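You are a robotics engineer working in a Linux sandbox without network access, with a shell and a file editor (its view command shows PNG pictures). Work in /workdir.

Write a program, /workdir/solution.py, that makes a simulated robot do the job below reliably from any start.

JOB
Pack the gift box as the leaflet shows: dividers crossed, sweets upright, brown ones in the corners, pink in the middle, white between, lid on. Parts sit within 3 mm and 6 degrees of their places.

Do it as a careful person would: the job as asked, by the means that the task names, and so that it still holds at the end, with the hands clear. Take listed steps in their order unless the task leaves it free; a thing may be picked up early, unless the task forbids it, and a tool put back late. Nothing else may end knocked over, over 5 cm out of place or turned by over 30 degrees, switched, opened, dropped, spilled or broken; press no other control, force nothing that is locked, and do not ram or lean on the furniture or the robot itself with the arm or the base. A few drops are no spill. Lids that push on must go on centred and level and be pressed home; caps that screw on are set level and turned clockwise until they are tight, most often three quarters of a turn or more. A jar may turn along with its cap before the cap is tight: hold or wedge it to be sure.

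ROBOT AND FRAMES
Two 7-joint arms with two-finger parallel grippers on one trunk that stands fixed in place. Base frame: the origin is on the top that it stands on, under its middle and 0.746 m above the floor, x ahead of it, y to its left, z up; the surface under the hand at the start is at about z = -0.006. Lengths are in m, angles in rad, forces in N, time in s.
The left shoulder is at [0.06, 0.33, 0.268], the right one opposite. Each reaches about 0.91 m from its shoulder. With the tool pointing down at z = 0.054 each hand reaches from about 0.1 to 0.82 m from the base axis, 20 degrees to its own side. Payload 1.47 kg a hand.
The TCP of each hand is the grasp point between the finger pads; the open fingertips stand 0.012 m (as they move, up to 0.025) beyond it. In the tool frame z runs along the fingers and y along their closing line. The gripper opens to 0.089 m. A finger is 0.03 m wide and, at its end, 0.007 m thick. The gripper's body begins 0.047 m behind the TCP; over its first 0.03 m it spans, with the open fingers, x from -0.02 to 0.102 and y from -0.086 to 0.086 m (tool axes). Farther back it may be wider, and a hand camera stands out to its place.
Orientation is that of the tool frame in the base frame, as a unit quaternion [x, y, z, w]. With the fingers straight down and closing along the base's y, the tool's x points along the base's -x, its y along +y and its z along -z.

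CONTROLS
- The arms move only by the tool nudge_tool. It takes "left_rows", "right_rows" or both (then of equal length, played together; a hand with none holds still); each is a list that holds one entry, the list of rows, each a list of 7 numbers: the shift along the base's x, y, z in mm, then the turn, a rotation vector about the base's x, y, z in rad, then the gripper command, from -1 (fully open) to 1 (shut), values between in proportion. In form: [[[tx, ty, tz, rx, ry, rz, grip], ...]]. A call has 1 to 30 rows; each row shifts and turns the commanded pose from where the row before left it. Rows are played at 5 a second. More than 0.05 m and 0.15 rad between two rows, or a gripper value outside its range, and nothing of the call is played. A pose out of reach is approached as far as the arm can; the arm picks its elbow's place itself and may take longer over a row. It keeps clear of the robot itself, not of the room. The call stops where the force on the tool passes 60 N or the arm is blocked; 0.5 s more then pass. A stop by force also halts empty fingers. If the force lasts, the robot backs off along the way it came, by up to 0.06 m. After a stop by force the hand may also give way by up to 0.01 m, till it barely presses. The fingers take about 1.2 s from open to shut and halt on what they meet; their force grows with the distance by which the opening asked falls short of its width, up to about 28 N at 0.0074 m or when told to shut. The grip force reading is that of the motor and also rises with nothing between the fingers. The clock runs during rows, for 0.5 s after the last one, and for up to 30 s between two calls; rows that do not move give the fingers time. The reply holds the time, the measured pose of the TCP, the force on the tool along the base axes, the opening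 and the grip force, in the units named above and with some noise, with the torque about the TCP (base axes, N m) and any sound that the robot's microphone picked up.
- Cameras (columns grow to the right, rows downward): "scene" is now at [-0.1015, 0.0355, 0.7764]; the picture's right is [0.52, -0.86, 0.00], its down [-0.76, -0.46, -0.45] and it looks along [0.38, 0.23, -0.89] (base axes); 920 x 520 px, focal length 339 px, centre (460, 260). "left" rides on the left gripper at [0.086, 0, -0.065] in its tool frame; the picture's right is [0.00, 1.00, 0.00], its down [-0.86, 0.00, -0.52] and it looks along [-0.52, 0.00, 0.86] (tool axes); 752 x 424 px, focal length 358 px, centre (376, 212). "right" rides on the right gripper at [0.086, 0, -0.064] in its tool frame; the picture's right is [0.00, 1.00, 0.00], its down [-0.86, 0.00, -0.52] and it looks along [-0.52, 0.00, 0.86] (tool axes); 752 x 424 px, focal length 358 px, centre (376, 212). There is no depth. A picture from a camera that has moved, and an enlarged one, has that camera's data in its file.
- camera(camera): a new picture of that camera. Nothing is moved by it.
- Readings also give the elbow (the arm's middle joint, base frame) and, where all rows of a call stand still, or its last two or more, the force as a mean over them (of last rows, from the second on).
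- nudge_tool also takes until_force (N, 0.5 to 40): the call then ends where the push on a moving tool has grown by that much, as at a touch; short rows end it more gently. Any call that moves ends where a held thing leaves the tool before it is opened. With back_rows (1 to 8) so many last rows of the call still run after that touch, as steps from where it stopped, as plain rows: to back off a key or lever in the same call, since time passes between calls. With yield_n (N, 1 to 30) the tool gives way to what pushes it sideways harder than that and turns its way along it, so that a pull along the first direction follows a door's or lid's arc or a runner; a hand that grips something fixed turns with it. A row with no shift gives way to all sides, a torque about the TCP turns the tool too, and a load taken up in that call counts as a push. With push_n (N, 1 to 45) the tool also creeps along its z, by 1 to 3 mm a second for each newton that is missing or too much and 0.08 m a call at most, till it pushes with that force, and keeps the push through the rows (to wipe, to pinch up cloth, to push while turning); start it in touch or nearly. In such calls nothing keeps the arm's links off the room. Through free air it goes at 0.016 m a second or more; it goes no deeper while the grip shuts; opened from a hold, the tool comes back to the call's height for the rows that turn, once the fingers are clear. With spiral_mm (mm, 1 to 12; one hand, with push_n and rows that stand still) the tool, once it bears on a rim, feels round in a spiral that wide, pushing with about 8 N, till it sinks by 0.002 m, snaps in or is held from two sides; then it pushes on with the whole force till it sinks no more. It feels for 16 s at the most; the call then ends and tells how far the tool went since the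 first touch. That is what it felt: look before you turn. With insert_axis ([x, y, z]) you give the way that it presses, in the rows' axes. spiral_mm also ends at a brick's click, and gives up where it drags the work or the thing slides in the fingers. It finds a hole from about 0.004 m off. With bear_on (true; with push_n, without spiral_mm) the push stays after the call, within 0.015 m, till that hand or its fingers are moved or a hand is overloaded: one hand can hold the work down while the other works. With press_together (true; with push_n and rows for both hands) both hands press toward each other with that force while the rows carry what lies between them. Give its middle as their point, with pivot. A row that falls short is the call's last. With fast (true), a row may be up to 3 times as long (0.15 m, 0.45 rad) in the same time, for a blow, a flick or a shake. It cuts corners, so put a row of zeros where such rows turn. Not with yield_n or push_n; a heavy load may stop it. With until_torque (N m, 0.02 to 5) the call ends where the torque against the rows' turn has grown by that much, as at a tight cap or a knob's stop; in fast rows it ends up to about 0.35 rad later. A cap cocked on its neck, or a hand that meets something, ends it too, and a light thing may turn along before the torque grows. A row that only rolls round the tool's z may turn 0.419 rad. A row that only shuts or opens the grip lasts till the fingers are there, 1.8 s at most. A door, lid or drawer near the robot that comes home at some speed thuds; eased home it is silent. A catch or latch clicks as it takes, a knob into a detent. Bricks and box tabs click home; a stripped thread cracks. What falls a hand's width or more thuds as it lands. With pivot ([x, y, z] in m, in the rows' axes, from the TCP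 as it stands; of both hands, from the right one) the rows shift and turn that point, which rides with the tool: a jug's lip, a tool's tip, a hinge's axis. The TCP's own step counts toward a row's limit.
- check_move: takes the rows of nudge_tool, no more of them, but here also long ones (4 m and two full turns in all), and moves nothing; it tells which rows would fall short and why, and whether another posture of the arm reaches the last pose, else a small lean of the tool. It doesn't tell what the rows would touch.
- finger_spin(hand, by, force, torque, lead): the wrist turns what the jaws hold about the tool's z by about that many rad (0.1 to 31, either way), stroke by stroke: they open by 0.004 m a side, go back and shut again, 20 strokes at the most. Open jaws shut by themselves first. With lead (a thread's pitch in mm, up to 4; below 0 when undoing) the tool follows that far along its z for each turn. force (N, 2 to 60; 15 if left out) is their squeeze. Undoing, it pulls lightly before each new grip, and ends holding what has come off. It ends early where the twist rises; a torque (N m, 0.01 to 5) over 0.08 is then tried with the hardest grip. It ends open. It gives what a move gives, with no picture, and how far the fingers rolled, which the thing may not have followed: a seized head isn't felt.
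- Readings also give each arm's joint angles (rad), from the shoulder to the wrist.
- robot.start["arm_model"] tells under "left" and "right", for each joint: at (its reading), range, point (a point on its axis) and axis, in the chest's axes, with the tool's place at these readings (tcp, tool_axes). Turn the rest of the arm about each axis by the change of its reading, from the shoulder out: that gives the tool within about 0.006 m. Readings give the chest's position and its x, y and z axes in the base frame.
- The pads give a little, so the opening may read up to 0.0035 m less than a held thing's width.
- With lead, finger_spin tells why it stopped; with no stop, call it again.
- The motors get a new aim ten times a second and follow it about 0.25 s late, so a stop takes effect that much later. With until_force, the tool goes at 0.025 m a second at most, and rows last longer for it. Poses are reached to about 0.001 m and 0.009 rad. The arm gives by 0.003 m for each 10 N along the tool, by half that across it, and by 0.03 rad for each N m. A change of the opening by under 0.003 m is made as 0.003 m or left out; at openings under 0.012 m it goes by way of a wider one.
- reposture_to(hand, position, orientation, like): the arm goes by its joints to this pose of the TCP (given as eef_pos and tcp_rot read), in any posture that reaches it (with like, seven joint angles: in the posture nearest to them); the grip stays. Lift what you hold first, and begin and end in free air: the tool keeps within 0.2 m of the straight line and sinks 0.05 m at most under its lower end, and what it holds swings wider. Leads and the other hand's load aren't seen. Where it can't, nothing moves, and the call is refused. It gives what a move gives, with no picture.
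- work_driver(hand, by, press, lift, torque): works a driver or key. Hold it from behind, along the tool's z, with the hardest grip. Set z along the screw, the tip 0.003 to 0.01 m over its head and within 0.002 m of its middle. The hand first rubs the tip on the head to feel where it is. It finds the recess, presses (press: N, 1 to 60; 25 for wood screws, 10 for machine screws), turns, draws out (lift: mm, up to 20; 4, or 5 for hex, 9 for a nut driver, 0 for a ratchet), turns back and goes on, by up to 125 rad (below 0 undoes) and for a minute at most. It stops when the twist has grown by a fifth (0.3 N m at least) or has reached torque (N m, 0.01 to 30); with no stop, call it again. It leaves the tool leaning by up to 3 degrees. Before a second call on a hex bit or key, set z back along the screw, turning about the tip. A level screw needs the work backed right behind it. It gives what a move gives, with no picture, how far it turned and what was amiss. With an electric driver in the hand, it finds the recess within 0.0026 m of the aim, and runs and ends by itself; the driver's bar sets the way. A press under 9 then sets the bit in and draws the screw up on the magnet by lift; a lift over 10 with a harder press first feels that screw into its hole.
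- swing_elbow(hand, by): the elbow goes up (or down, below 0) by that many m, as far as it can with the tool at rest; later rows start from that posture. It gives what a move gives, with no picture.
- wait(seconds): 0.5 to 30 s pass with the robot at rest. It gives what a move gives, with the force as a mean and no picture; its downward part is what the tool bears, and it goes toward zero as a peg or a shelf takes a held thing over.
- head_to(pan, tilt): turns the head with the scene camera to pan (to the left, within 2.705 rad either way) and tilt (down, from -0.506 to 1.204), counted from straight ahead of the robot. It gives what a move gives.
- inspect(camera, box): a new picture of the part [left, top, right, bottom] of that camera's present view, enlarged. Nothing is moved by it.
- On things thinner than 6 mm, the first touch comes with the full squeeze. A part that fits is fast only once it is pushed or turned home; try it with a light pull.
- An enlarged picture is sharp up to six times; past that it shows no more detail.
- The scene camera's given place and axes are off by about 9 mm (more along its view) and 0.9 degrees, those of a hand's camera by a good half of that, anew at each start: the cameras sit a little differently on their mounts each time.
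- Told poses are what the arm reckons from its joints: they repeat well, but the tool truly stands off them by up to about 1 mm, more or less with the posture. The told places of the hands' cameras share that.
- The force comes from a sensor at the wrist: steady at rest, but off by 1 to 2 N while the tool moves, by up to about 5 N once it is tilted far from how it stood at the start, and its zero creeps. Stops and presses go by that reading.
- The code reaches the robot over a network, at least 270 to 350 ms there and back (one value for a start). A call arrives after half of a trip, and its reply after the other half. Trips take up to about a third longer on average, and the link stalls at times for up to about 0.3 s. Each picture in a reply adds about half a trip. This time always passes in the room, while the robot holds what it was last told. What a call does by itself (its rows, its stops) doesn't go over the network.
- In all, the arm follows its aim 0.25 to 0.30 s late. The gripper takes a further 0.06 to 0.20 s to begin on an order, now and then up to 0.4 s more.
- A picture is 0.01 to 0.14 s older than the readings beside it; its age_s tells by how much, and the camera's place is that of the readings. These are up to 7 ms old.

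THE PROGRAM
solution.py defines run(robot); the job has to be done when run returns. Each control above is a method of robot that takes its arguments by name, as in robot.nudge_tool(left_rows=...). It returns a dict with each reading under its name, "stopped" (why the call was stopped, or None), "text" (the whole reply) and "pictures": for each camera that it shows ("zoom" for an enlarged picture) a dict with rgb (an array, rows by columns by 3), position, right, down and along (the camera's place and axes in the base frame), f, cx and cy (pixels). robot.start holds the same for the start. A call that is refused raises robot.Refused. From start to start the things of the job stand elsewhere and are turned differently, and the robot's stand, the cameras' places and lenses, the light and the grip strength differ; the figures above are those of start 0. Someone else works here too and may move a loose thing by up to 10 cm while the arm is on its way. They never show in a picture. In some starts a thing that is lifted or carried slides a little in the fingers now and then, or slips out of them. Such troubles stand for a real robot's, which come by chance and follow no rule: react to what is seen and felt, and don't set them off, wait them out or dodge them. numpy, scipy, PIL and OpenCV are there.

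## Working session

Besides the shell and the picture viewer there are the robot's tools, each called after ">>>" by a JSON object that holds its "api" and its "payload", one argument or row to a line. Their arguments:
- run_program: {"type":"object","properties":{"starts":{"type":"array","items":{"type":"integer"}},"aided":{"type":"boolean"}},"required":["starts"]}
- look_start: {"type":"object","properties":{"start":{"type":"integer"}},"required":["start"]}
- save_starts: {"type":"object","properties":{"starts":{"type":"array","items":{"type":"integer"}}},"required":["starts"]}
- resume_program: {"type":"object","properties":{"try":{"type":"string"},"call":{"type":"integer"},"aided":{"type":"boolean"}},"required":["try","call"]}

Start 0 reads:
time_s: 0.0
left_eef_pos: [0.4309, 0.3566, 0.3121]
left_tcp_rot: [0.0, 1.0, 0.0, 0.0]
left_ft_force: [0.0, 0.0, 0.0]
left_moment: [0.0, 0.0, 0.0]
left_opening: 0.0888
left_grasp_force: 0.0
left_joint angles: [-0.846, -0.468, 0.623, 2.154, 0.272, 1.386, 2.813]
left_elbow: [0.0211, 0.239, 0.549]
right_eef_pos: [0.4565, -0.0759, 0.2594]
right_tcp_rot: [0.0, 1.0, 0.0, 0.0]
right_ft_force: [0.0, 0.0, 0.0]
right_moment: [0.0, 0.0, 0.0]
right_opening: 0.0888
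right_grasp_force: 0.0
right_joint angles: [0.469, -0.014, 0.101, 1.965, 0.002, 1.19, -2.573]
right_elbow: [0.101, -0.3041, 0.5622]
chest position: [0.0001, 0.0001, 0.2682]
chest axes: [[1.0, -0.0001, 0.0], [0.0001, 1.0, 0.0], [0.0, 0.0, 1.0]]
head pan, tilt: [0.545, 1.105]
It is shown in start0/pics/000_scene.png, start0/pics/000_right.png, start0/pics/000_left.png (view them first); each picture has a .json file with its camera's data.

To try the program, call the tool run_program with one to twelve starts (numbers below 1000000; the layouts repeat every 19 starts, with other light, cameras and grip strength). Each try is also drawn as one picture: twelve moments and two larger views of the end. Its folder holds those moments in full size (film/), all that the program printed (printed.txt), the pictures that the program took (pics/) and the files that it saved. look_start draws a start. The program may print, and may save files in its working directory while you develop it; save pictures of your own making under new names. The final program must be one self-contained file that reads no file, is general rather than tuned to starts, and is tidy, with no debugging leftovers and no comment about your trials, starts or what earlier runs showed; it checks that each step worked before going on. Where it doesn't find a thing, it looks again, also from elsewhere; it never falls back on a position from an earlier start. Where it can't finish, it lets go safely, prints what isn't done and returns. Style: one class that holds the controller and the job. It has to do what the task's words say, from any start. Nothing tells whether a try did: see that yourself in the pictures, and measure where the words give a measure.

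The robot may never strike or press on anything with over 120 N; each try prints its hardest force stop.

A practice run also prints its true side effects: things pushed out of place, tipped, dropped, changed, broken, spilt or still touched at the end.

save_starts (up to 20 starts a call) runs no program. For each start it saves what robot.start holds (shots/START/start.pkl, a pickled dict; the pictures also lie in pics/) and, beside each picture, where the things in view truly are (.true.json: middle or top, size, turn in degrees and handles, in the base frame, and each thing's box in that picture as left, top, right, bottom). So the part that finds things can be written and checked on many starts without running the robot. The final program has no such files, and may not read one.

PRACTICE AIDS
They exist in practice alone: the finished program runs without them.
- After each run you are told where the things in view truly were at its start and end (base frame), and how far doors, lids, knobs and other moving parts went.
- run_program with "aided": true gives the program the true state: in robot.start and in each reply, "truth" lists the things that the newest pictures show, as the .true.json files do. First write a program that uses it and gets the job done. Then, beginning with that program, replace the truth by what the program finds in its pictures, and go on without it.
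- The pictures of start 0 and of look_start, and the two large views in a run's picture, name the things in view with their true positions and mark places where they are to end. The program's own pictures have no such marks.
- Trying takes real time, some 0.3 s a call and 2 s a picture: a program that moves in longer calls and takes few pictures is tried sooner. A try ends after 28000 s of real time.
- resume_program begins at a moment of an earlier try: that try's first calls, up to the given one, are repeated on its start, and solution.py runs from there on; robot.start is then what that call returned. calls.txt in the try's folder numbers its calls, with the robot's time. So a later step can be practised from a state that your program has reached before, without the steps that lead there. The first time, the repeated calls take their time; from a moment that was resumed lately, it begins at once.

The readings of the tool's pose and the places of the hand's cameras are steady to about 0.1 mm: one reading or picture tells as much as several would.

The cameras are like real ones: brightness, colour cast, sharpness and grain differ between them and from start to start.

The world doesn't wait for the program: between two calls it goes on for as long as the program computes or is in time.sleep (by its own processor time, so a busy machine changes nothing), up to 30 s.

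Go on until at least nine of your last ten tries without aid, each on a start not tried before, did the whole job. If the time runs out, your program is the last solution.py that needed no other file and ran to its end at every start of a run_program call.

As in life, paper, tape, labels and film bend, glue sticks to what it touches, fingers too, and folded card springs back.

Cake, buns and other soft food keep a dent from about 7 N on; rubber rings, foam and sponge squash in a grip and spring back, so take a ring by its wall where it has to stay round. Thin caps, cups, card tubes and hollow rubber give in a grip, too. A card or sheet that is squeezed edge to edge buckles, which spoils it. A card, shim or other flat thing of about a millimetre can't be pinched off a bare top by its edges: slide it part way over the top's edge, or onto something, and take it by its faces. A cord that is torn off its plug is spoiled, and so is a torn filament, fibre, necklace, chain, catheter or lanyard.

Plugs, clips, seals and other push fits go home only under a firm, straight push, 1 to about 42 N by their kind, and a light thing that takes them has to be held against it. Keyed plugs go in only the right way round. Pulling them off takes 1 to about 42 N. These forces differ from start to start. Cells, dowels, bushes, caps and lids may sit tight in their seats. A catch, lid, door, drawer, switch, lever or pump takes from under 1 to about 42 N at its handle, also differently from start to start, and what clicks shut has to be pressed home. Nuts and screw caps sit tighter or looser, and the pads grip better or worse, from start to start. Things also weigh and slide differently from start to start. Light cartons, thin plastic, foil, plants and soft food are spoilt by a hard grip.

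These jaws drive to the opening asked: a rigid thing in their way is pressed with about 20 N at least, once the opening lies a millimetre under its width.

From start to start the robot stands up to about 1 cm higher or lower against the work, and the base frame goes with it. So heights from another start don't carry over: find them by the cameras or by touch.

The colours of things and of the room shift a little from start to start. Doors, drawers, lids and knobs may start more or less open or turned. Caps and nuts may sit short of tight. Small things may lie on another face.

```bash
cd /workdir; ls -laR . | head -50; cat start0/pics/*.json; nproc; free -g; python -V; pip list 2>/dev/null
```

```text
.:
total 16
drwxr-xr-x  4 agent agent 4096 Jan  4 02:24 .
drwxr-xr-x 22 root  root  4096 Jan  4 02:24 ..
drwxr-xr-x  2 agent agent 4096 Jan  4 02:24 pics
drwxr-xr-x  3 agent agent 4096 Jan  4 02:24 start0

./pics:
total 8
drwxr-xr-x 2 agent agent 4096 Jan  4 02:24 .
drwxr-xr-x 4 agent agent 4096 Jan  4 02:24 ..

./start0:
total 12
drwxr-xr-x 3 agent agent 4096 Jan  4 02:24 .
drwxr-xr-x 4 agent agent 4096 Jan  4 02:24 ..
drwxr-xr-x 2 agent agent 4096 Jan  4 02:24 pics

./start0/pics:
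total 1504
drwxr-xr-x 2 agent agent   4096 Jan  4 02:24 .
drwxr-xr-x 3 agent agent   4096 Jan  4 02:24 ..
-rw-r--r-- 1 agent agent    190 Jan  1  1970 000_left.json
-rw-r--r-- 1 agent agent 401124 Jan  1  1970 000_left.png
-rw-r--r-- 1 agent agent    196 Jan  1  1970 000_right.json
-rw-r--r-- 1 agent agent 432658 Jan  1  1970 000_right.png
-rw-r--r-- 1 agent agent    199 Jan  1  1970 000_scene.json
-rw-r--r-- 1 agent agent 681158 Jan  1  1970 000_scene.png
{"position": [0.345, 0.355, 0.3759], "right": [-0.0004, 1.0, 0.0], "down": [0.8559, 0.0003, 0.5173], "along": [0.5173, 0.0003, -0.8559], "f": 358.3, "cx": 376.0, "cy": 212.0, "age_s": 0.038}{"position": [0.3709, -0.0764, 0.3236], "right": [-0.0006, 1.0, 0.0002], "down": [0.8558, 0.0003, 0.5174], "along": [0.5174, 0.0005, -0.8558], "f": 358.3, "cx": 376.0, "cy": 212.0, "age_s": 0.046}{"position": [-0.1015, 0.0355, 0.7764], "right": [0.5182, -0.8552, 0.0], "down": [-0.7642, -0.4631, -0.4489], "along": [0.3839, 0.2326, -0.8936], "f": 338.7, "cx": 460.0, "cy": 260.0, "age_s": 0.026}2
               total        used        free      shared  buff/cache   available
Mem:               3           0           3           0           0           3
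Swap:              0           0           0
Python 3.13.15
```

View /workdir/start0/pics/000_scene.png

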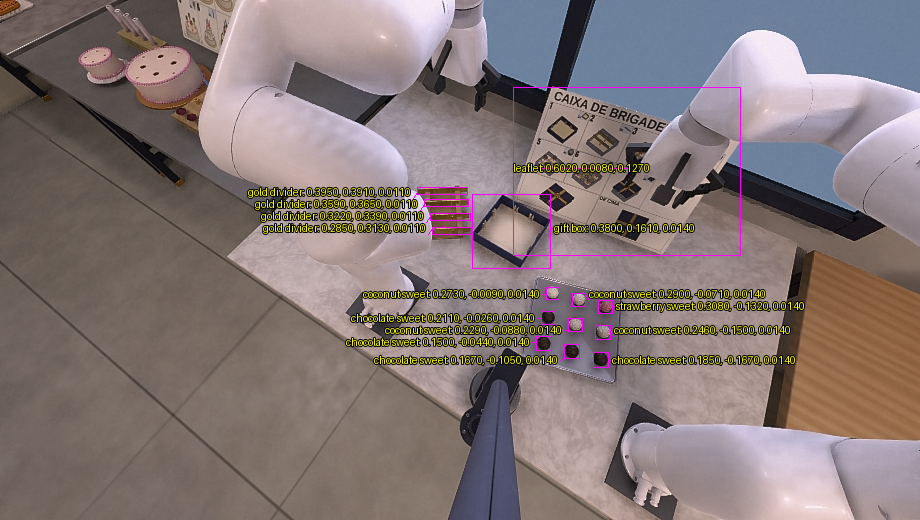

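View /workdir/start0/pics/000_right.png

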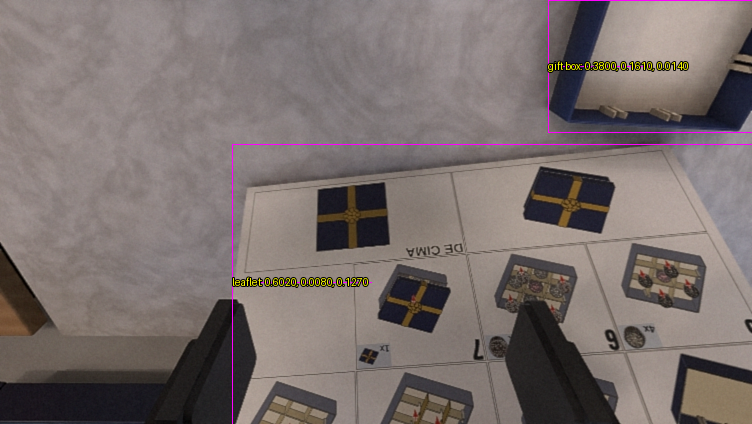

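View /workdir/start0/pics/000_left.png

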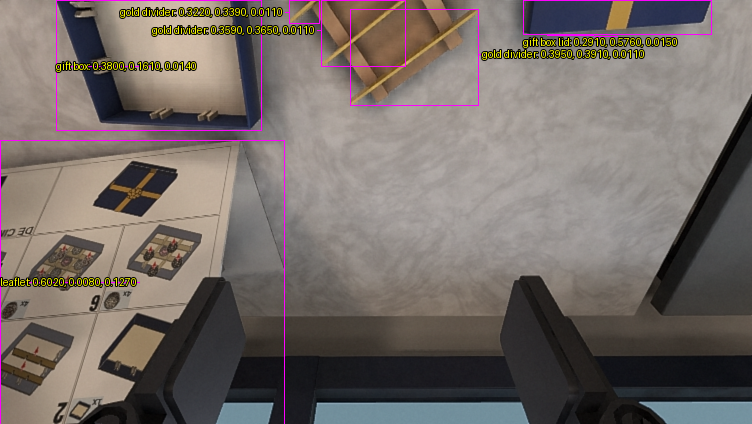

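>>> {"api": "save_starts", "payload": {
  "starts": [0,1,2,3,4,5,6,7,8,9,10,11,12,13,14,15,16,17,18]
}}

```text
shots/0: start.pkl, pics/000_scene.true.json, pics/000_right.true.json, pics/000_left.true.json
shots/1: start.pkl, 
shots/2: start.pkl, pics/000_scene.true.json, pics/000_right.true.json, pics/000_left.true.json
shots/3: start.pkl, 
shots/4: start.pkl, pics/000_scene.true.json, pics/000_right.true.json, pics/000_left.true.json
shots/5: start.pkl, pics/000_scene.true.json, pics/000_right.true.json, pics/000_left.true.json
shots/6: start.pkl, pics/000_scene.true.json, pics/000_right.true.json, pics/000_left.true.json
shots/7: start.pkl, pics/000_scene.true.json, pics/000_right.true.json, pics/000_left.true.json
shots/8: start.pkl, pics/000_scene.true.json, pics/000_right.true.json, pics/000_left.true.json
shots/9: start.pkl, 
shots/10: start.pkl, pics/000_scene.true.json, pics/000_right.true.json, pics/000_left.true.json
shots/11: start.pkl, pics/000_scene.true.json, pics/000_right.true.json, pics/000_left.true.json
shots/12: start.pkl, pics/000_scene.true.json, pics/000_right.true.json, pics/000_left.true.json
shots/13: start.pkl, 
shots/14: start.pkl, 
shots/15: start.pkl, pics/000_scene.true.json, pics/000_right.true.json, pics/000_left.true.json
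shots/16: start.pkl, pics/000_scene.true.json, pics/000_right.true.json, pics/000_left.true.json
shots/17: start.pkl, pics/000_scene.true.json, pics/000_right.true.json, pics/000_left.true.json
shots/18: start.pkl, 
```

```bash
cd /workdir; ls -R shots/0 shots/1; cat shots/0/pics/000_scene.true.json; echo; cat shots/0/pics/000_left.true.json; python -c "
import pickle
d=pickle.load(open('shots/0/start.pkl','rb'))
for k,v in d.items():
    if k=='pictures':
        for c,p in v.items(): print(c,{a:(b if a!='rgb' else b.shape) for a,b in p.items()})
    else: print(k,repr(v))
import cv2,scipy,numpy;print(cv2.__version__,scipy.__version__,numpy.__version__)
"
```

```text
shots/0:
pics
start.pkl

shots/0/pics:
000_left.json
000_left.png
000_left.true.json
000_right.json
000_right.png
000_right.true.json
000_scene.json
000_scene.png
000_scene.true.json

shots/1:
pics
start.pkl

shots/1/pics:
000_left.json
000_left.png
000_right.json
000_right.png
000_scene.json
000_scene.png
{"time_s": 0.0, "things": [{"name": "gift box", "centre": [0.38, 0.161, 0.014], "size": [0.15, 0.15, 0.04], "yaw": -93.0, "tilt": 0, "foot_top_z": [-0.006, 0.034], "box": [472, 194, 550, 268]}, {"name": "gold divider", "centre": [0.285, 0.313, 0.011], "size": [0.142, 0.002, 0.022], "yaw": -55.0, "tilt": 0, "foot_top_z": [0.0, 0.022], "box": [432, 227, 471, 234]}, {"name": "gold divider", "centre": [0.322, 0.339, 0.011], "size": [0.142, 0.002, 0.022], "yaw": -55.0, "tilt": 0, "foot_top_z": [0.0, 0.022], "box": [430, 213, 470, 220]}, {"name": "gold divider", "centre": [0.359, 0.365, 0.011], "size": [0.142, 0.002, 0.022], "yaw": -55.0, "tilt": 180, "foot_top_z": [0.0, 0.022], "box": [424, 199, 468, 206]}, {"name": "gold divider", "centre": [0.395, 0.391, 0.011], "size": [0.142, 0.002, 0.022], "yaw": -55.0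, "tilt": 180, "foot_top_z": [0.0, 0.022], "box": [417, 187, 467, 194]}, {"name": "chocolate sweet", "centre": [0.15, -0.044, 0.014], "size": [0.032, 0.032, 0.031], "yaw": 161.0, "tilt": 0, "foot_top_z": [-0.002, 0.029], "box": [536, 336, 551, 350]}, {"name": "chocolate sweet", "centre": [0.167, -0.105, 0.014], "size": [0.032, 0.032, 0.031], "yaw": -152.0, "tilt": 0, "foot_top_z": [-0.002, 0.029], "box": [564, 344, 579, 358]}, {"name": "chocolate sweet", "centre": [0.185, -0.167, 0.014], "size": [0.032, 0.032, 0.031], "yaw": -105.0, "tilt": 0, "foot_top_z": [-0.002, 0.029], "box": [593, 352, 608, 367]}, {"name": "chocolate sweet", "centre": [0.211, -0.026, 0.014], "size": [0.032, 0.032, 0.031], "yaw": -58.0, "tilt": 0, "foot_top_z": [-0.002, 0.029], "box": [541, 311, 555, 324]}, {"name": "coconut sweet", "centre": [0.229, -0.088, 0.014], "size": [0.032, 0.032, 0.031], "yaw": -11.0, "tilt": 0, "foot_top_z": [-0.002, 0.029], "box": [568, 318, 582, 331]}, {"name": "coconut sweet", "centre": [0.246, -0.15, 0.014], "size": [0.032, 0.032, 0.031], "yaw": 36.0, "tilt": 0, "foot_top_z": [-0.002, 0.029], "box": [595, 325, 610, 339]}, {"name": "coconut sweet", "centre": [0.273, -0.009, 0.014], "size": [0.032, 0.032, 0.031], "yaw": 83.0, "tilt": 0, "foot_top_z": [-0.002, 0.029], "box": [546, 287, 559, 299]}, {"name": "coconut sweet", "centre": [0.29, -0.071, 0.014], "size": [0.032, 0.032, 0.031], "yaw": 130.0, "tilt": 0, "foot_top_z": [-0.002, 0.029], "box": [572, 293, 585, 306]}, {"name": "strawberry sweet", "centre": [0.308, -0.132, 0.014], "size": [0.032, 0.032, 0.031], "yaw": 177.0, "tilt": 0, "foot_top_z": [-0.002, 0.029], "box": [598, 300, 612, 313]}, {"name": "gift box lid", "centre": [0.291, 0.576, 0.015], "size": [0.158, 0.158, 0.041], "yaw": 93.0, "tilt": 0, "foot_top_z":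 [-0.006, 0.035]}, {"name": "leaflet", "centre": [0.602, 0.008, 0.127], "size": [0.42, 0.193, 0.265], "yaw": -83.0, "tilt": 0, "foot_top_z": [-0.006, 0.259], "box": [513, 87, 740, 255]}]}
{"time_s": 0.0, "things": [{"name": "gift box", "centre": [0.38, 0.161, 0.014], "size": [0.15, 0.15, 0.04], "yaw": -93.0, "tilt": 0, "foot_top_z": [-0.006, 0.034], "box": [56, 0, 261, 130]}, {"name": "gold divider", "centre": [0.285, 0.313, 0.011], "size": [0.142, 0.002, 0.022], "yaw": -55.0, "tilt": 0, "foot_top_z": [0.0, 0.022]}, {"name": "gold divider", "centre": [0.322, 0.339, 0.011], "size": [0.142, 0.002, 0.022], "yaw": -55.0, "tilt": 0, "foot_top_z": [0.0, 0.022], "box": [289, 0, 319, 23]}, {"name": "gold divider", "centre": [0.359, 0.365, 0.011], "size": [0.142, 0.002, 0.022], "yaw": -55.0, "tilt": 180, "foot_top_z": [0.0, 0.022], "box": [321, 0, 405, 66]}, {"name": "gold divider", "centre": [0.395, 0.391, 0.011], "size": [0.142, 0.002, 0.022], "yaw": -55.0, "tilt": 180, "foot_top_z": [0.0, 0.022], "box": [350, 9, 478, 105]}, {"name": "chocolate sweet", "centre": [0.15, -0.044, 0.014], "size": [0.032, 0.032, 0.031], "yaw": 161.0, "tilt": 0, "foot_top_z": [-0.002, 0.029]}, {"name": "chocolate sweet", "centre": [0.167, -0.105, 0.014], "size": [0.032, 0.032, 0.031], "yaw": -152.0, "tilt": 0, "foot_top_z": [-0.002, 0.029]}, {"name": "chocolate sweet", "centre": [0.185, -0.167, 0.014], "size": [0.032, 0.032, 0.031], "yaw": -105.0, "tilt": 0, "foot_top_z": [-0.002, 0.029]}, {"name": "chocolate sweet", "centre": [0.211, -0.026, 0.014], "size": [0.032, 0.032, 0.031], "yaw": -58.0, "tilt": 0, "foot_top_z": [-0.002, 0.029]}, {"name": "coconut sweet", "centre": [0.229, -0.088, 0.014], "size": [0.032, 0.032, 0.031], "yaw": -11.0, "tilt": 0, "foot_top_z": [-0.002, 0.029]}, {"name": "coconut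 sweet", "centre": [0.246, -0.15, 0.014], "size": [0.032, 0.032, 0.031], "yaw": 36.0, "tilt": 0, "foot_top_z": [-0.002, 0.029]}, {"name": "coconut sweet", "centre": [0.273, -0.009, 0.014], "size": [0.032, 0.032, 0.031], "yaw": 83.0, "tilt": 0, "foot_top_z": [-0.002, 0.029]}, {"name": "coconut sweet", "centre": [0.29, -0.071, 0.014], "size": [0.032, 0.032, 0.031], "yaw": 130.0, "tilt": 0, "foot_top_z": [-0.002, 0.029]}, {"name": "strawberry sweet", "centre": [0.308, -0.132, 0.014], "size": [0.032, 0.032, 0.031], "yaw": 177.0, "tilt": 0, "foot_top_z": [-0.002, 0.029]}, {"name": "gift box lid", "centre": [0.291, 0.576, 0.015], "size": [0.158, 0.158, 0.041], "yaw": 93.0, "tilt": 0, "foot_top_z": [-0.006, 0.035], "box": [523, 0, 711, 34]}, {"name": "leaflet", "centre": [0.602, 0.008, 0.127], "size": [0.42, 0.193, 0.265], "yaw": -83.0, "tilt": 0, "foot_top_z": [-0.006, 0.259], "box": [0, 140, 284, 424]}]}stopped None
text 'time_s: 0.0\nleft_eef_pos: [0.4309, 0.3566, 0.3121]\nleft_tcp_rot: [0.0, 1.0, 0.0, 0.0]\nleft_ft_force: [0.0, 0.0, 0.0]\nleft_moment: [0.0, 0.0, 0.0]\nleft_opening: 0.0888\nleft_grasp_force: 0.0\nleft_joint angles: [-0.846, -0.468, 0.623, 2.154, 0.272, 1.386, 2.813]\nleft_elbow: [0.0211, 0.239, 0.549]\nright_eef_pos: [0.4565, -0.0759, 0.2594]\nright_tcp_rot: [0.0, 1.0, 0.0, 0.0]\nright_ft_force: [0.0, 0.0, 0.0]\nright_moment: [0.0, 0.0, 0.0]\nright_opening: 0.0888\nright_grasp_force: 0.0\nright_joint angles: [0.469, -0.014, 0.101, 1.965, 0.002, 1.19, -2.573]\nright_elbow: [0.101, -0.3041, 0.5622]\nchest position: [0.0001, 0.0001, 0.2682]\nchest axes: [[1.0, -0.0001, 0.0], [0.0001, 1.0, 0.0], [0.0, 0.0, 1.0]]\nhead pan, tilt: [0.545, 1.105]'
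time_s 0.0
left_eef_pos [0.4309, 0.3566, 0.3121]
left_tcp_rot [0.0, 1.0, 0.0, 0.0]
left_ft_force [0.0, 0.0, 0.0]
left_moment [0.0, 0.0, 0.0]
left_opening 0.0888
left_grasp_force 0.0
left_joint angles [-0.846, -0.468, 0.623, 2.154, 0.272, 1.386, 2.813]
left_elbow [0.0211, 0.239, 0.549]
right_eef_pos [0.4565, -0.0759, 0.2594]
right_tcp_rot [0.0, 1.0, 0.0, 0.0]
right_ft_force [0.0, 0.0, 0.0]
right_moment [0.0, 0.0, 0.0]
right_opening 0.0888
right_grasp_force 0.0
right_joint angles [0.469, -0.014, 0.101, 1.965, 0.002, 1.19, -2.573]
right_elbow [0.101, -0.3041, 0.5622]
chest position [0.0001, 0.0001, 0.2682]
chest axes [[1.0, -0.0001, 0.0], [0.0001, 1.0, 0.0], [0.0, 0.0, 1.0]]
head pan, tilt [0.545, 1.105]
scene {'position': array([-0.1015,  0.0355,  0.7764]), 'right': array([ 0.5182, -0.8552,  0.    ]), 'down': array([-0.7642, -0.4631, -0.4489]), 'along': array([ 0.3839,  0.2326, -0.8936]), 'f': 338.7, 'cx': 460.0, 'cy': 260.0, 'age_s': 0.026, 'rgb': (520, 920, 3)}
right {'position': array([ 0.3709, -0.0764,  0.3236]), 'right': array([-6.e-04,  1.e+00,  2.e-04]), 'down': array([8.558e-01, 3.000e-04, 5.174e-01]), 'along': array([ 5.174e-01,  5.000e-04, -8.558e-01]), 'f': 358.3, 'cx': 376.0, 'cy': 212.0, 'age_s': 0.046, 'rgb': (424, 752, 3)}
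left {'position': array([0.345 , 0.355 , 0.3759]), 'right': array([-4.e-04,  1.e+00,  0.e+00]), 'down': array([8.559e-01, 3.000e-04, 5.173e-01]), 'along': array([ 5.173e-01,  3.000e-04, -8.559e-01]), 'f': 358.3, 'cx': 376.0, 'cy': 212.0, 'age_s': 0.038, 'rgb': (424, 752, 3)}
arm_model {'left': {'at': [-0.84683, -0.46845, 0.62361, 2.15286, 0.27192, 1.38579, 2.81365], 'range': [[-3.05433, 3.05433], [-2.02458, 2.05949], [-3.05433, 3.05433], [-0.05236, 3.15905], [-3.05433, 3.05433], [-1.65806, 3.10669], [-3.05433, 3.05433]], 'point': [[0.06, 0.33, 0.0], [0.06, 0.33, 0.0], [-0.0276, 0.2309, 0.2615], [0.0205, 0.2391, 0.2807], [0.359, 0.3321, 0.2909], [0.359, 0.3321, 0.2909], [0.4309, 0.3565, 0.1939]], 'axis': [[0.0, 0.0, -1.0], [-0.7492, 0.6623, 0.0], [0.2991, 0.3383, -0.8923], [-0.263, 0.9281, 0.2637], [-0.9306, -0.3161, 0.1844], [-0.3217, 0.9469, -0.0003], [0.0003, 0.0004, 1.0]], 'slides': [False, False, False, False, False, False, False], 'tcp': [0.4309, 0.3564, 0.0441], 'tool_axes': [[-1.0, 0.0005, 0.0003], [0.0005, 1.0, -0.0004], [-0.0003, -0.0004, -1.0]]}, 'right': {'at': [0.4688, -0.01396, 0.10071, 1.96594, 0.0014, 1.18979, -2.57244], 'range': [[-3.05433, 3.05433], [-2.02458, 2.05949], [-3.05433, 3.05433], [-0.05236, 3.15905], [-3.05433, 3.05433], [-1.65806, 3.10669], [-3.05433, 3.05433]], 'point': [[0.06, -0.33, 0.0], [0.06, -0.33, 0.0], [0.0563, -0.3319, 0.293], [0.1005, -0.3036, 0.2937], [0.3926, -0.1167, 0.2383], [0.3926, -0.1167, 0.2383], [0.4567, -0.0758, 0.1413]], 'axis': [[0.0, 0.0, 1.0], [-0.4517, 0.8922, 0.0], [-0.0125, -0.0063, 0.9999], [-0.5391, 0.8423, -0.0014], [0.7821, 0.5, -0.372], [-0.5386, 0.8425, -0.0001], [-0.0001, -0.0002, -1.0]], 'slides': [False, False, False, False, False, False, False], 'tcp': [0.4567, -0.0758, -0.0085], 'tool_axes': [[-1.0, 0.0003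, 0.0001], [0.0003, 1.0, -0.0002], [-0.0001, -0.0002, -1.0]]}}
4.12.0 1.16.1 2.3.5
```

```bash
cd /workdir; python -c "
import pickle,json,os
for s in range(19):
    d=pickle.load(open(f'shots/{s}/start.pkl','rb'))
    print('==',s,d['left_eef_pos'],d['left_tcp_rot'],d['right_eef_pos'],d['right_tcp_rot'],d['head pan, tilt'],d['chest position'], d['pictures']['scene']['position'],d['pictures']['scene']['f'],d['pictures']['left']['f'])
    p=f'shots/{s}/pics/000_scene.true.json'
    if os.path.exists(p):
        t=json.load(open(p))['things']
        for x in t:
            if 'sweet' in x['name']: continue
            print('  ',x['name'],x['centre'],x['size'],x['yaw'],x['tilt'],x['foot_top_z'])
        print('  ',[(x['name'][:3],x['centre'][:2]) for x in t if 'sweet' in x['name']], {str(x['size']) for x in t if 'sweet' in x['name']})
"
python -c "
from PIL import Image
for k in range(0,19,6):
    im=Image.new('RGB',(1840,1560))
    for i,s in enumerate(range(k,min(k+6,19))):
        im.paste(Image.open(f'/workdir/shots/{s}/pics/000_scene.png'),((i%2)*920,(i//2)*520))
    im.save(f'/workdir/pics/m{k}.png')
"
```

```text
== 0 [0.4309, 0.3566, 0.3121] [0.0, 1.0, 0.0, 0.0] [0.4565, -0.0759, 0.2594] [0.0, 1.0, 0.0, 0.0] [0.545, 1.105] [0.0001, 0.0001, 0.2682] [-0.1015  0.0355  0.7764] 338.7 358.3
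   gift box [0.38, 0.161, 0.014] [0.15, 0.15, 0.04] -93.0 0 [-0.006, 0.034]
   gold divider [0.285, 0.313, 0.011] [0.142, 0.002, 0.022] -55.0 0 [0.0, 0.022]
   gold divider [0.322, 0.339, 0.011] [0.142, 0.002, 0.022] -55.0 0 [0.0, 0.022]
   gold divider [0.359, 0.365, 0.011] [0.142, 0.002, 0.022] -55.0 180 [0.0, 0.022]
   gold divider [0.395, 0.391, 0.011] [0.142, 0.002, 0.022] -55.0 180 [0.0, 0.022]
   gift box lid [0.291, 0.576, 0.015] [0.158, 0.158, 0.041] 93.0 0 [-0.006, 0.035]
   leaflet [0.602, 0.008, 0.127] [0.42, 0.193, 0.265] -83.0 0 [-0.006, 0.259]
   [('cho', [0.15, -0.044]), ('cho', [0.167, -0.105]), ('cho', [0.185, -0.167]), ('cho', [0.211, -0.026]), ('coc', [0.229, -0.088]), ('coc', [0.246, -0.15]), ('coc', [0.273, -0.009]), ('coc', [0.29, -0.071]), ('str', [0.308, -0.132])] {'[0.032, 0.032, 0.031]'}
== 1 [0.4508, 0.1054, 0.2631] [0.001, 1.0, 0.002, 0.001] [0.4206, -0.1918, 0.2564] [-0.001, 1.0, 0.0, 0.0] [0.26, 1.051] [0.0001, 0.0, 0.2681] [-0.0897  0.0187  0.7802] 411.5 358.3
== 2 [0.3584, 0.1569, 0.3444] [0.0, 1.0, -0.001, 0.0] [0.4248, -0.1836, 0.3063] [0.0, 1.0, 0.0, 0.0] [0.319, 1.127] [0.0, -0.0002, 0.268] [-0.0967  0.0209  0.7749] 424.1 358.3
   gift box [0.273, 0.125, 0.015] [0.15, 0.15, 0.04] -86.0 0 [-0.005, 0.035]
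   gold divider [0.183, 0.309, 0.012] [0.142, 0.002, 0.022] -78.0 0 [0.001, 0.023]
   gold divider [0.227, 0.318, 0.012] [0.142, 0.002, 0.022] -78.0 0 [0.001, 0.023]
   gold divider [0.271, 0.328, 0.012] [0.142, 0.002, 0.022] -78.0 180 [0.001, 0.023]
   gold divider [0.315, 0.338, 0.012] [0.142, 0.002, 0.022] -78.0 180 [0.001, 0.023]
   gift box lid [0.114, 0.485, 0.016] [0.158, 0.158, 0.041] -2.0 0 [-0.005, 0.036]
   [('cho', [0.229, -0.139]), ('cho', [0.269, -0.189]), ('cho', [0.31, -0.238]), ('cho', [0.278, -0.099]), ('coc', [0.319, -0.148]), ('coc', [0.359, -0.198]), ('coc', [0.328, -0.058]), ('coc', [0.368, -0.108]), ('str', [0.409, -0.157]), ('ste', [0.319, -0.148])] {'[0.032, 0.032, 0.031]', '[0.215, 0.215, 0.008]'}
== 3 [0.376, 0.109, 0.3225] [0.001, 1.0, 0.0, 0.0] [0.4126, -0.323, 0.2687] [0.0, 1.0, 0.0, 0.0] [0.358, 1.201] [0.0002, 0.0001, 0.268] [-0.1033  0.0213  0.7702] 342.0 358.3
== 4 [0.447, 0.1188, 0.274] [0.0, 1.0, 0.0, 0.0] [0.4062, -0.2214, 0.3004] [0.0, 1.0, 0.0, 0.0] [0.372, 1.114] [0.0001, -0.0002, 0.268] [-0.0969  0.0246  0.7758] 317.1 358.3
   gift box [0.355, 0.027, 0.011] [0.15, 0.15, 0.04] -81.0 0 [-0.009, 0.031]
   gold divider [0.211, 0.264, 0.008] [0.142, 0.002, 0.022] -105.0 0 [-0.003, 0.019]
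   gold divider [0.255, 0.252, 0.008] [0.142, 0.002, 0.022] -105.0 0 [-0.003, 0.019]
   gold divider [0.298, 0.24, 0.008] [0.142, 0.002, 0.022] -105.0 180 [-0.003, 0.019]
   gold divider [0.341, 0.228, 0.008] [0.142, 0.002, 0.022] -105.0 180 [-0.003, 0.019]
   gift box lid [0.374, 0.439, 0.011] [0.158, 0.158, 0.041] -89.0 0 [-0.009, 0.032]
   leaflet [0.592, -0.012, 0.124] [0.42, 0.193, 0.265] -96.0 0 [-0.009, 0.256]
   [('cho', [0.206, -0.134]), ('cho', [0.207, -0.198]), ('cho', [0.208, -0.262]), ('cho', [0.27, -0.134]), ('coc', [0.271, -0.198]), ('coc', [0.272, -0.262]), ('coc', [0.334, -0.133]), ('coc', [0.335, -0.197]), ('str', [0.336, -0.261])] {'[0.032, 0.032, 0.031]'}
== 5 [0.3869, 0.0562, 0.2893] [0.0, 1.0, 0.001, -0.001] [0.3662, -0.283, 0.3255] [0.0, 1.0, 0.0, 0.0] [0.176, 1.059] [0.0, 0.0001, 0.2681] [-0.089   0.0127  0.7797] 312.5 358.3
   gift box [0.308, 0.05, 0.019] [0.15, 0.15, 0.04] -94.0 0 [-0.001, 0.039]
   gold divider [0.34, 0.218, 0.016] [0.142, 0.002, 0.022] -70.0 0 [0.005, 0.027]
   gold divider [0.382, 0.233, 0.016] [0.142, 0.002, 0.022] -70.0 0 [0.005, 0.027]
   gold divider [0.424, 0.249, 0.016] [0.142, 0.002, 0.022] -70.0 180 [0.005, 0.027]
   gold divider [0.466, 0.264, 0.016] [0.142, 0.002, 0.022] -70.0 180 [0.005, 0.027]
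   gift box lid [0.463, 0.485, 0.02] [0.158, 0.158, 0.041] -20.0 0 [-0.001, 0.04]
   leaflet [0.578, -0.094, 0.132] [0.42, 0.193, 0.265] -89.0 0 [-0.001, 0.264]
   [('cho', [0.199, -0.195]), ('cho', [0.215, -0.257]), ('cho', [0.23, -0.319]), ('cho', [0.261, -0.179]), ('coc', [0.277, -0.241]), ('coc', [0.292, -0.303]), ('coc', [0.323, -0.164]), ('coc', [0.339, -0.226]), ('str', [0.354, -0.288])] {'[0.032, 0.032, 0.031]'}
== 6 [0.4566, 0.0749, 0.2684] [0.0, 1.0, 0.0, 0.0] [0.4108, -0.3003, 0.2572] [-0.001, 1.0, -0.001, -0.001] [0.136, 1.033] [0.0001, 0.0, 0.268] [-0.0866  0.01    0.7815] 330.7 358.3
   gift box [0.271, 0.011, 0.019] [0.15, 0.15, 0.04] -106.0 0 [-0.001, 0.039]
   gold divider [0.191, 0.21, 0.016] [0.142, 0.002, 0.022] -93.0 0 [0.005, 0.027]
   gold divider [0.236, 0.208, 0.016] [0.142, 0.002, 0.022] -93.0 0 [0.005, 0.027]
   gold divider [0.281, 0.205, 0.016] [0.142, 0.002, 0.022] -93.0 180 [0.005, 0.027]
   gold divider [0.326, 0.202, 0.016] [0.142, 0.002, 0.022] -93.0 180 [0.005, 0.027]
   gift box lid [0.325, 0.459, 0.02] [0.158, 0.158, 0.041] -175.0 0 [-0.001, 0.04]
   leaflet [0.553, -0.078, 0.132] [0.42, 0.193, 0.265] -83.0 0 [-0.001, 0.265]
   [('cho', [0.19, -0.175]), ('cho', [0.194, -0.239]), ('cho', [0.197, -0.303]), ('cho', [0.254, -0.172]), ('coc', [0.258, -0.235]), ('coc', [0.261, -0.299]), ('coc', [0.318, -0.168]), ('coc', [0.322, -0.232]), ('str', [0.325, -0.296])] {'[0.032, 0.032, 0.031]'}
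== 7 [0.4409, 0.1403, 0.2876] [0.001, 1.0, 0.0, 0.0] [0.4082, -0.2188, 0.3126] [0.001, 1.0, 0.0, 0.0] [0.353, 1.094] [0.0001, -0.0001, 0.268] [-0.0948  0.0239  0.7772] 318.1 358.3
   gift box [0.276, 0.042, 0.015] [0.15, 0.15, 0.04] -93.0 0 [-0.005, 0.035]
   gold divider [0.129, 0.207, 0.012] [0.142, 0.002, 0.022] -87.0 0 [0.001, 0.023]
   gold divider [0.174, 0.21, 0.012] [0.142, 0.002, 0.022] -87.0 0 [0.001, 0.023]
   gold divider [0.219, 0.213, 0.012] [0.142, 0.002, 0.022] -87.0 180 [0.001, 0.023]
   gold divider [0.264, 0.215, 0.012] [0.142, 0.002, 0.022] -87.0 180 [0.001, 0.023]
   gift box lid [0.308, 0.442, 0.016] [0.158, 0.158, 0.041] 39.0 0 [-0.005, 0.036]
   leaflet [0.578, 0.069, 0.128] [0.42, 0.193, 0.265] -83.0 0 [-0.005, 0.261]
   [('cho', [0.291, -0.117]), ('cho', [0.281, -0.18]), ('cho', [0.27, -0.243]), ('cho', [0.355, -0.128]), ('coc', [0.344, -0.191]), ('coc', [0.333, -0.254]), ('coc', [0.418, -0.138]), ('coc', [0.407, -0.202]), ('str', [0.396, -0.265])] {'[0.032, 0.032, 0.031]'}
== 8 [0.3864, 0.0647, 0.285] [0.0, 1.0, 0.0, 0.0] [0.3748, -0.2725, 0.3047] [0.002, 1.0, 0.001, 0.0] [0.298, 1.086] [-0.0, 0.0001, 0.2681] [-0.093   0.0206  0.7777] 370.6 358.3
   gift box [0.31, 0.015, 0.014] [0.15, 0.15, 0.04] -123.0 0 [-0.006, 0.034]
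   gold divider [0.198, 0.238, 0.011] [0.142, 0.002, 0.022] -100.0 0 [0.0, 0.022]
   gold divider [0.242, 0.23, 0.011] [0.142, 0.002, 0.022] -100.0 0 [0.0, 0.022]
   gold divider [0.286, 0.222, 0.011] [0.142, 0.002, 0.022] -100.0 180 [0.0, 0.022]
   gold divider [0.331, 0.214, 0.011] [0.142, 0.002, 0.022] -100.0 180 [0.0, 0.022]
   gift box lid [0.273, 0.494, 0.015] [0.158, 0.158, 0.041] 88.0 0 [-0.006, 0.035]
   leaflet [0.528, -0.09, 0.127] [0.42, 0.193, 0.265] -94.0 0 [-0.006, 0.26]
   [('cho', [0.225, -0.159]), ('cho', [0.209, -0.221]), ('cho', [0.193, -0.283]), ('cho', [0.287, -0.176]), ('coc', [0.271, -0.237]), ('coc', [0.255, -0.299]), ('coc', [0.349, -0.192]), ('coc', [0.333, -0.254]), ('str', [0.317, -0.316])] {'[0.032, 0.032, 0.031]'}
== 9 [0.3862, 0.0657, 0.3132] [0.0, 1.0, 0.0, 0.0] [0.4812, -0.3102, 0.2503] [0.0, 1.0, 0.0, 0.0] [0.105, 1.061] [-0.0001, -0.0001, 0.2681] [-0.0885  0.0076  0.7795] 330.3 358.3
== 10 [0.4592, 0.0549, 0.2407] [0.001, 1.0, 0.001, -0.001] [0.3717, -0.2757, 0.3008] [0.001, 1.0, 0.0, 0.0] [0.11, 1.058] [-0.0002, 0.0, 0.2679] [-0.0883  0.0079  0.7797] 330.6 358.3
   gift box [0.35, 0.005, 0.014] [0.15, 0.15, 0.04] -83.0 0 [-0.006, 0.034]
   gold divider [0.127, 0.187, 0.011] [0.142, 0.002, 0.022] -90.0 0 [0.0, 0.022]
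   gold divider [0.172, 0.187, 0.011] [0.142, 0.002, 0.022] -90.0 0 [0.0, 0.022]
   gold divider [0.217, 0.187, 0.011] [0.142, 0.002, 0.022] -90.0 180 [0.0, 0.022]
   gold divider [0.262, 0.186, 0.011] [0.142, 0.002, 0.022] -90.0 180 [0.0, 0.022]
   gift box lid [0.261, 0.41, 0.014] [0.158, 0.158, 0.041] -179.0 0 [-0.006, 0.035]
   leaflet [0.584, -0.036, 0.126] [0.42, 0.193, 0.265] -92.0 0 [-0.006, 0.259]
   [('cho', [0.269, -0.158]), ('cho', [0.248, -0.218]), ('cho', [0.227, -0.278]), ('cho', [0.33, -0.179]), ('coc', [0.308, -0.239]), ('coc', [0.287, -0.3]), ('coc', [0.39, -0.2]), ('coc', [0.369, -0.261]), ('str', [0.347, -0.321])] {'[0.032, 0.032, 0.031]'}
== 11 [0.3822, 0.0862, 0.286] [0.001, 1.0, 0.0, 0.0] [0.3976, -0.2374, 0.2698] [0.001, 1.0, -0.001, -0.001] [0.019, 1.072] [-0.0, -0.0001, 0.268] [-0.0889  0.0014  0.7787] 355.0 358.3
   gift box [0.401, 0.03, 0.012] [0.15, 0.15, 0.04] -92.0 0 [-0.008, 0.032]
   gold divider [0.28, 0.204, 0.009] [0.142, 0.002, 0.022] -85.0 0 [-0.002, 0.02]
   gold divider [0.325, 0.208, 0.009] [0.142, 0.002, 0.022] -85.0 0 [-0.002, 0.02]
   gold divider [0.369, 0.212, 0.009] [0.142, 0.002, 0.022] -85.0 180 [-0.002, 0.02]
   gold divider [0.414, 0.216, 0.009] [0.142, 0.002, 0.022] -85.0 180 [-0.002, 0.02]
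   gift box lid [0.428, 0.399, 0.012] [0.158, 0.158, 0.041] 169.0 0 [-0.008, 0.033]
   [('cho', [0.203, -0.156]), ('cho', [0.216, -0.218]), ('cho', [0.23, -0.281]), ('cho', [0.265, -0.142]), ('coc', [0.279, -0.205]), ('coc', [0.292, -0.267]), ('coc', [0.328, -0.129]), ('coc', [0.341, -0.191]), ('str', [0.355, -0.254]), ('ste', [0.279, -0.205])] {'[0.032, 0.032, 0.031]', '[0.215, 0.215, 0.008]'}
== 12 [0.3805, 0.0916, 0.3369] [0.0, 1.0, 0.001, 0.0] [0.3614, -0.1503, 0.3105] [0.0, 1.0, 0.0, 0.0] [0.208, 1.066] [0.0, -0.0, 0.268] [-0.09    0.0147  0.779 ] 376.3 358.3
   gift box [0.326, 0.062, 0.02] [0.15, 0.15, 0.04] 85.0 0 [0.0, 0.04]
   gold divider [0.253, 0.282, 0.017] [0.142, 0.002, 0.022] -101.0 0 [0.006, 0.028]
   gold divider [0.297, 0.273, 0.017] [0.142, 0.002, 0.022] -101.0 0 [0.006, 0.028]
   gold divider [0.341, 0.265, 0.017] [0.142, 0.002, 0.022] -101.0 180 [0.006, 0.028]
   gold divider [0.385, 0.257, 0.017] [0.142, 0.002, 0.022] -101.0 180 [0.006, 0.028]
   gift box lid [0.37, 0.448, 0.02] [0.158, 0.158, 0.041] -91.0 0 [0.0, 0.041]
   [('cho', [0.325, -0.101]), ('cho', [0.291, -0.155]), ('cho', [0.256, -0.208]), ('cho', [0.379, -0.136]), ('coc', [0.344, -0.189]), ('coc', [0.31, -0.243]), ('coc', [0.433, -0.17]), ('coc', [0.398, -0.224]), ('str', [0.363, -0.278]), ('ste', [0.344, -0.189])] {'[0.032, 0.032, 0.031]', '[0.215, 0.215, 0.008]'}
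== 13 [0.4626, 0.0227, 0.2925] [0.0, 1.0, 0.0, 0.001] [0.3976, -0.4107, 0.3398] [0.0, 1.0, 0.0, 0.0] [0.244, 1.094] [-0.0001, 0.0001, 0.2681] [-0.0927  0.0168  0.7771] 364.4 358.3
== 14 [0.4606, 0.0459, 0.238] [0.0, 1.0, 0.0, 0.0] [0.4154, -0.3764, 0.2995] [0.001, 1.0, 0.0, 0.0] [0.321, 1.089] [-0.0, 0.0001, 0.2681] [-0.0938  0.022   0.7775] 346.5 358.3
== 15 [0.4452, 0.1255, 0.284] [0.0, 1.0, 0.0, 0.0] [0.3967, -0.2392, 0.3084] [0.001, 1.0, 0.001, 0.0] [0.206, 1.11] [0.0002, -0.0002, 0.268] [-0.0933  0.014   0.7761] 348.8 358.3
   gift box [0.285, 0.039, 0.012] [0.15, 0.15, 0.04] -84.0 0 [-0.008, 0.032]
   gold divider [0.147, 0.204, 0.009] [0.142, 0.002, 0.022] -77.0 0 [-0.002, 0.02]
   gold divider [0.191, 0.214, 0.009] [0.142, 0.002, 0.022] -77.0 0 [-0.002, 0.02]
   gold divider [0.235, 0.224, 0.009] [0.142, 0.002, 0.022] -77.0 180 [-0.002, 0.02]
   gold divider [0.279, 0.234, 0.009] [0.142, 0.002, 0.022] -77.0 180 [-0.002, 0.02]
   gift box lid [0.284, 0.431, 0.013] [0.158, 0.158, 0.041] 86.0 0 [-0.008, 0.033]
   leaflet [0.559, 0.15, 0.125] [0.42, 0.193, 0.265] -75.0 0 [-0.008, 0.257]
   [('cho', [0.239, -0.139]), ('cho', [0.225, -0.201]), ('cho', [0.21, -0.263]), ('cho', [0.301, -0.153]), ('coc', [0.287, -0.216]), ('coc', [0.272, -0.278]), ('coc', [0.364, -0.168]), ('coc', [0.349, -0.23]), ('str', [0.335, -0.292])] {'[0.032, 0.032, 0.031]'}
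== 16 [0.3887, 0.2512, 0.2803] [0.0, 1.0, 0.0, 0.0] [0.4421, -0.1374, 0.2565] [0.0, 1.0, 0.001, 0.0] [0.433, 1.168] [0.0002, -0.0001, 0.2678] [-0.1026  0.0265  0.7722] 427.3 358.3
   gift box [0.265, 0.151, 0.012] [0.15, 0.15, 0.04] -82.0 0 [-0.008, 0.032]
   gold divider [0.157, 0.318, 0.009] [0.142, 0.002, 0.022] -66.0 0 [-0.002, 0.02]
   gold divider [0.198, 0.337, 0.009] [0.142, 0.002, 0.022] -66.0 0 [-0.002, 0.02]
   gold divider [0.239, 0.355, 0.009] [0.142, 0.002, 0.022] -66.0 180 [-0.002, 0.02]
   gold divider [0.28, 0.374, 0.009] [0.142, 0.002, 0.022] -66.0 180 [-0.002, 0.02]
   gift box lid [0.143, 0.551, 0.013] [0.158, 0.158, 0.041] 85.0 0 [-0.008, 0.033]
   leaflet [0.508, 0.122, 0.125] [0.42, 0.193, 0.265] -83.0 0 [-0.008, 0.258]
   [('cho', [0.218, -0.052]), ('cho', [0.194, -0.111]), ('cho', [0.169, -0.17]), ('cho', [0.277, -0.077]), ('coc', [0.253, -0.136]), ('coc', [0.228, -0.195]), ('coc', [0.336, -0.101]), ('coc', [0.312, -0.16]), ('str', [0.287, -0.219])] {'[0.032, 0.032, 0.031]'}
== 17 [0.3759, 0.1099, 0.3306] [0.0, 1.0, 0.0, 0.0] [0.3956, -0.2391, 0.2792] [0.0, 1.0, -0.001, 0.0] [0.314, 1.068] [-0.0001, -0.0, 0.2682] [-0.092   0.0221  0.7791] 429.9 358.3
   gift box [0.231, 0.05, 0.013] [0.15, 0.15, 0.04] -80.0 0 [-0.007, 0.033]
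   gold divider [0.171, 0.214, 0.01] [0.142, 0.002, 0.022] -61.0 0 [-0.001, 0.021]
   gold divider [0.21, 0.236, 0.01] [0.142, 0.002, 0.022] -61.0 0 [-0.001, 0.021]
   gold divider [0.249, 0.258, 0.01] [0.142, 0.002, 0.022] -61.0 180 [-0.001, 0.021]
   gold divider [0.288, 0.28, 0.01] [0.142, 0.002, 0.022] -61.0 180 [-0.001, 0.021]
   gift box lid [0.384, 0.512, 0.013] [0.158, 0.158, 0.041] -8.0 0 [-0.007, 0.034]
   [('cho', [0.237, -0.123]), ('cho', [0.221, -0.184]), ('cho', [0.204, -0.246]), ('cho', [0.299, -0.139]), ('coc', [0.282, -0.201]), ('coc', [0.266, -0.263]), ('coc', [0.361, -0.156]), ('coc', [0.344, -0.218]), ('str', [0.328, -0.279]), ('ste', [0.282, -0.201])] {'[0.032, 0.032, 0.031]', '[0.215, 0.215, 0.008]'}
== 18 [0.457, 0.0739, 0.2584] [0.0, 1.0, 0.0, 0.0] [0.3862, -0.2552, 0.3241] [0.0, 1.0, 0.0, 0.0] [0.176, 1.038] [-0.0, 0.0, 0.268] [-0.0875  0.013   0.7811] 388.0 358.3
```

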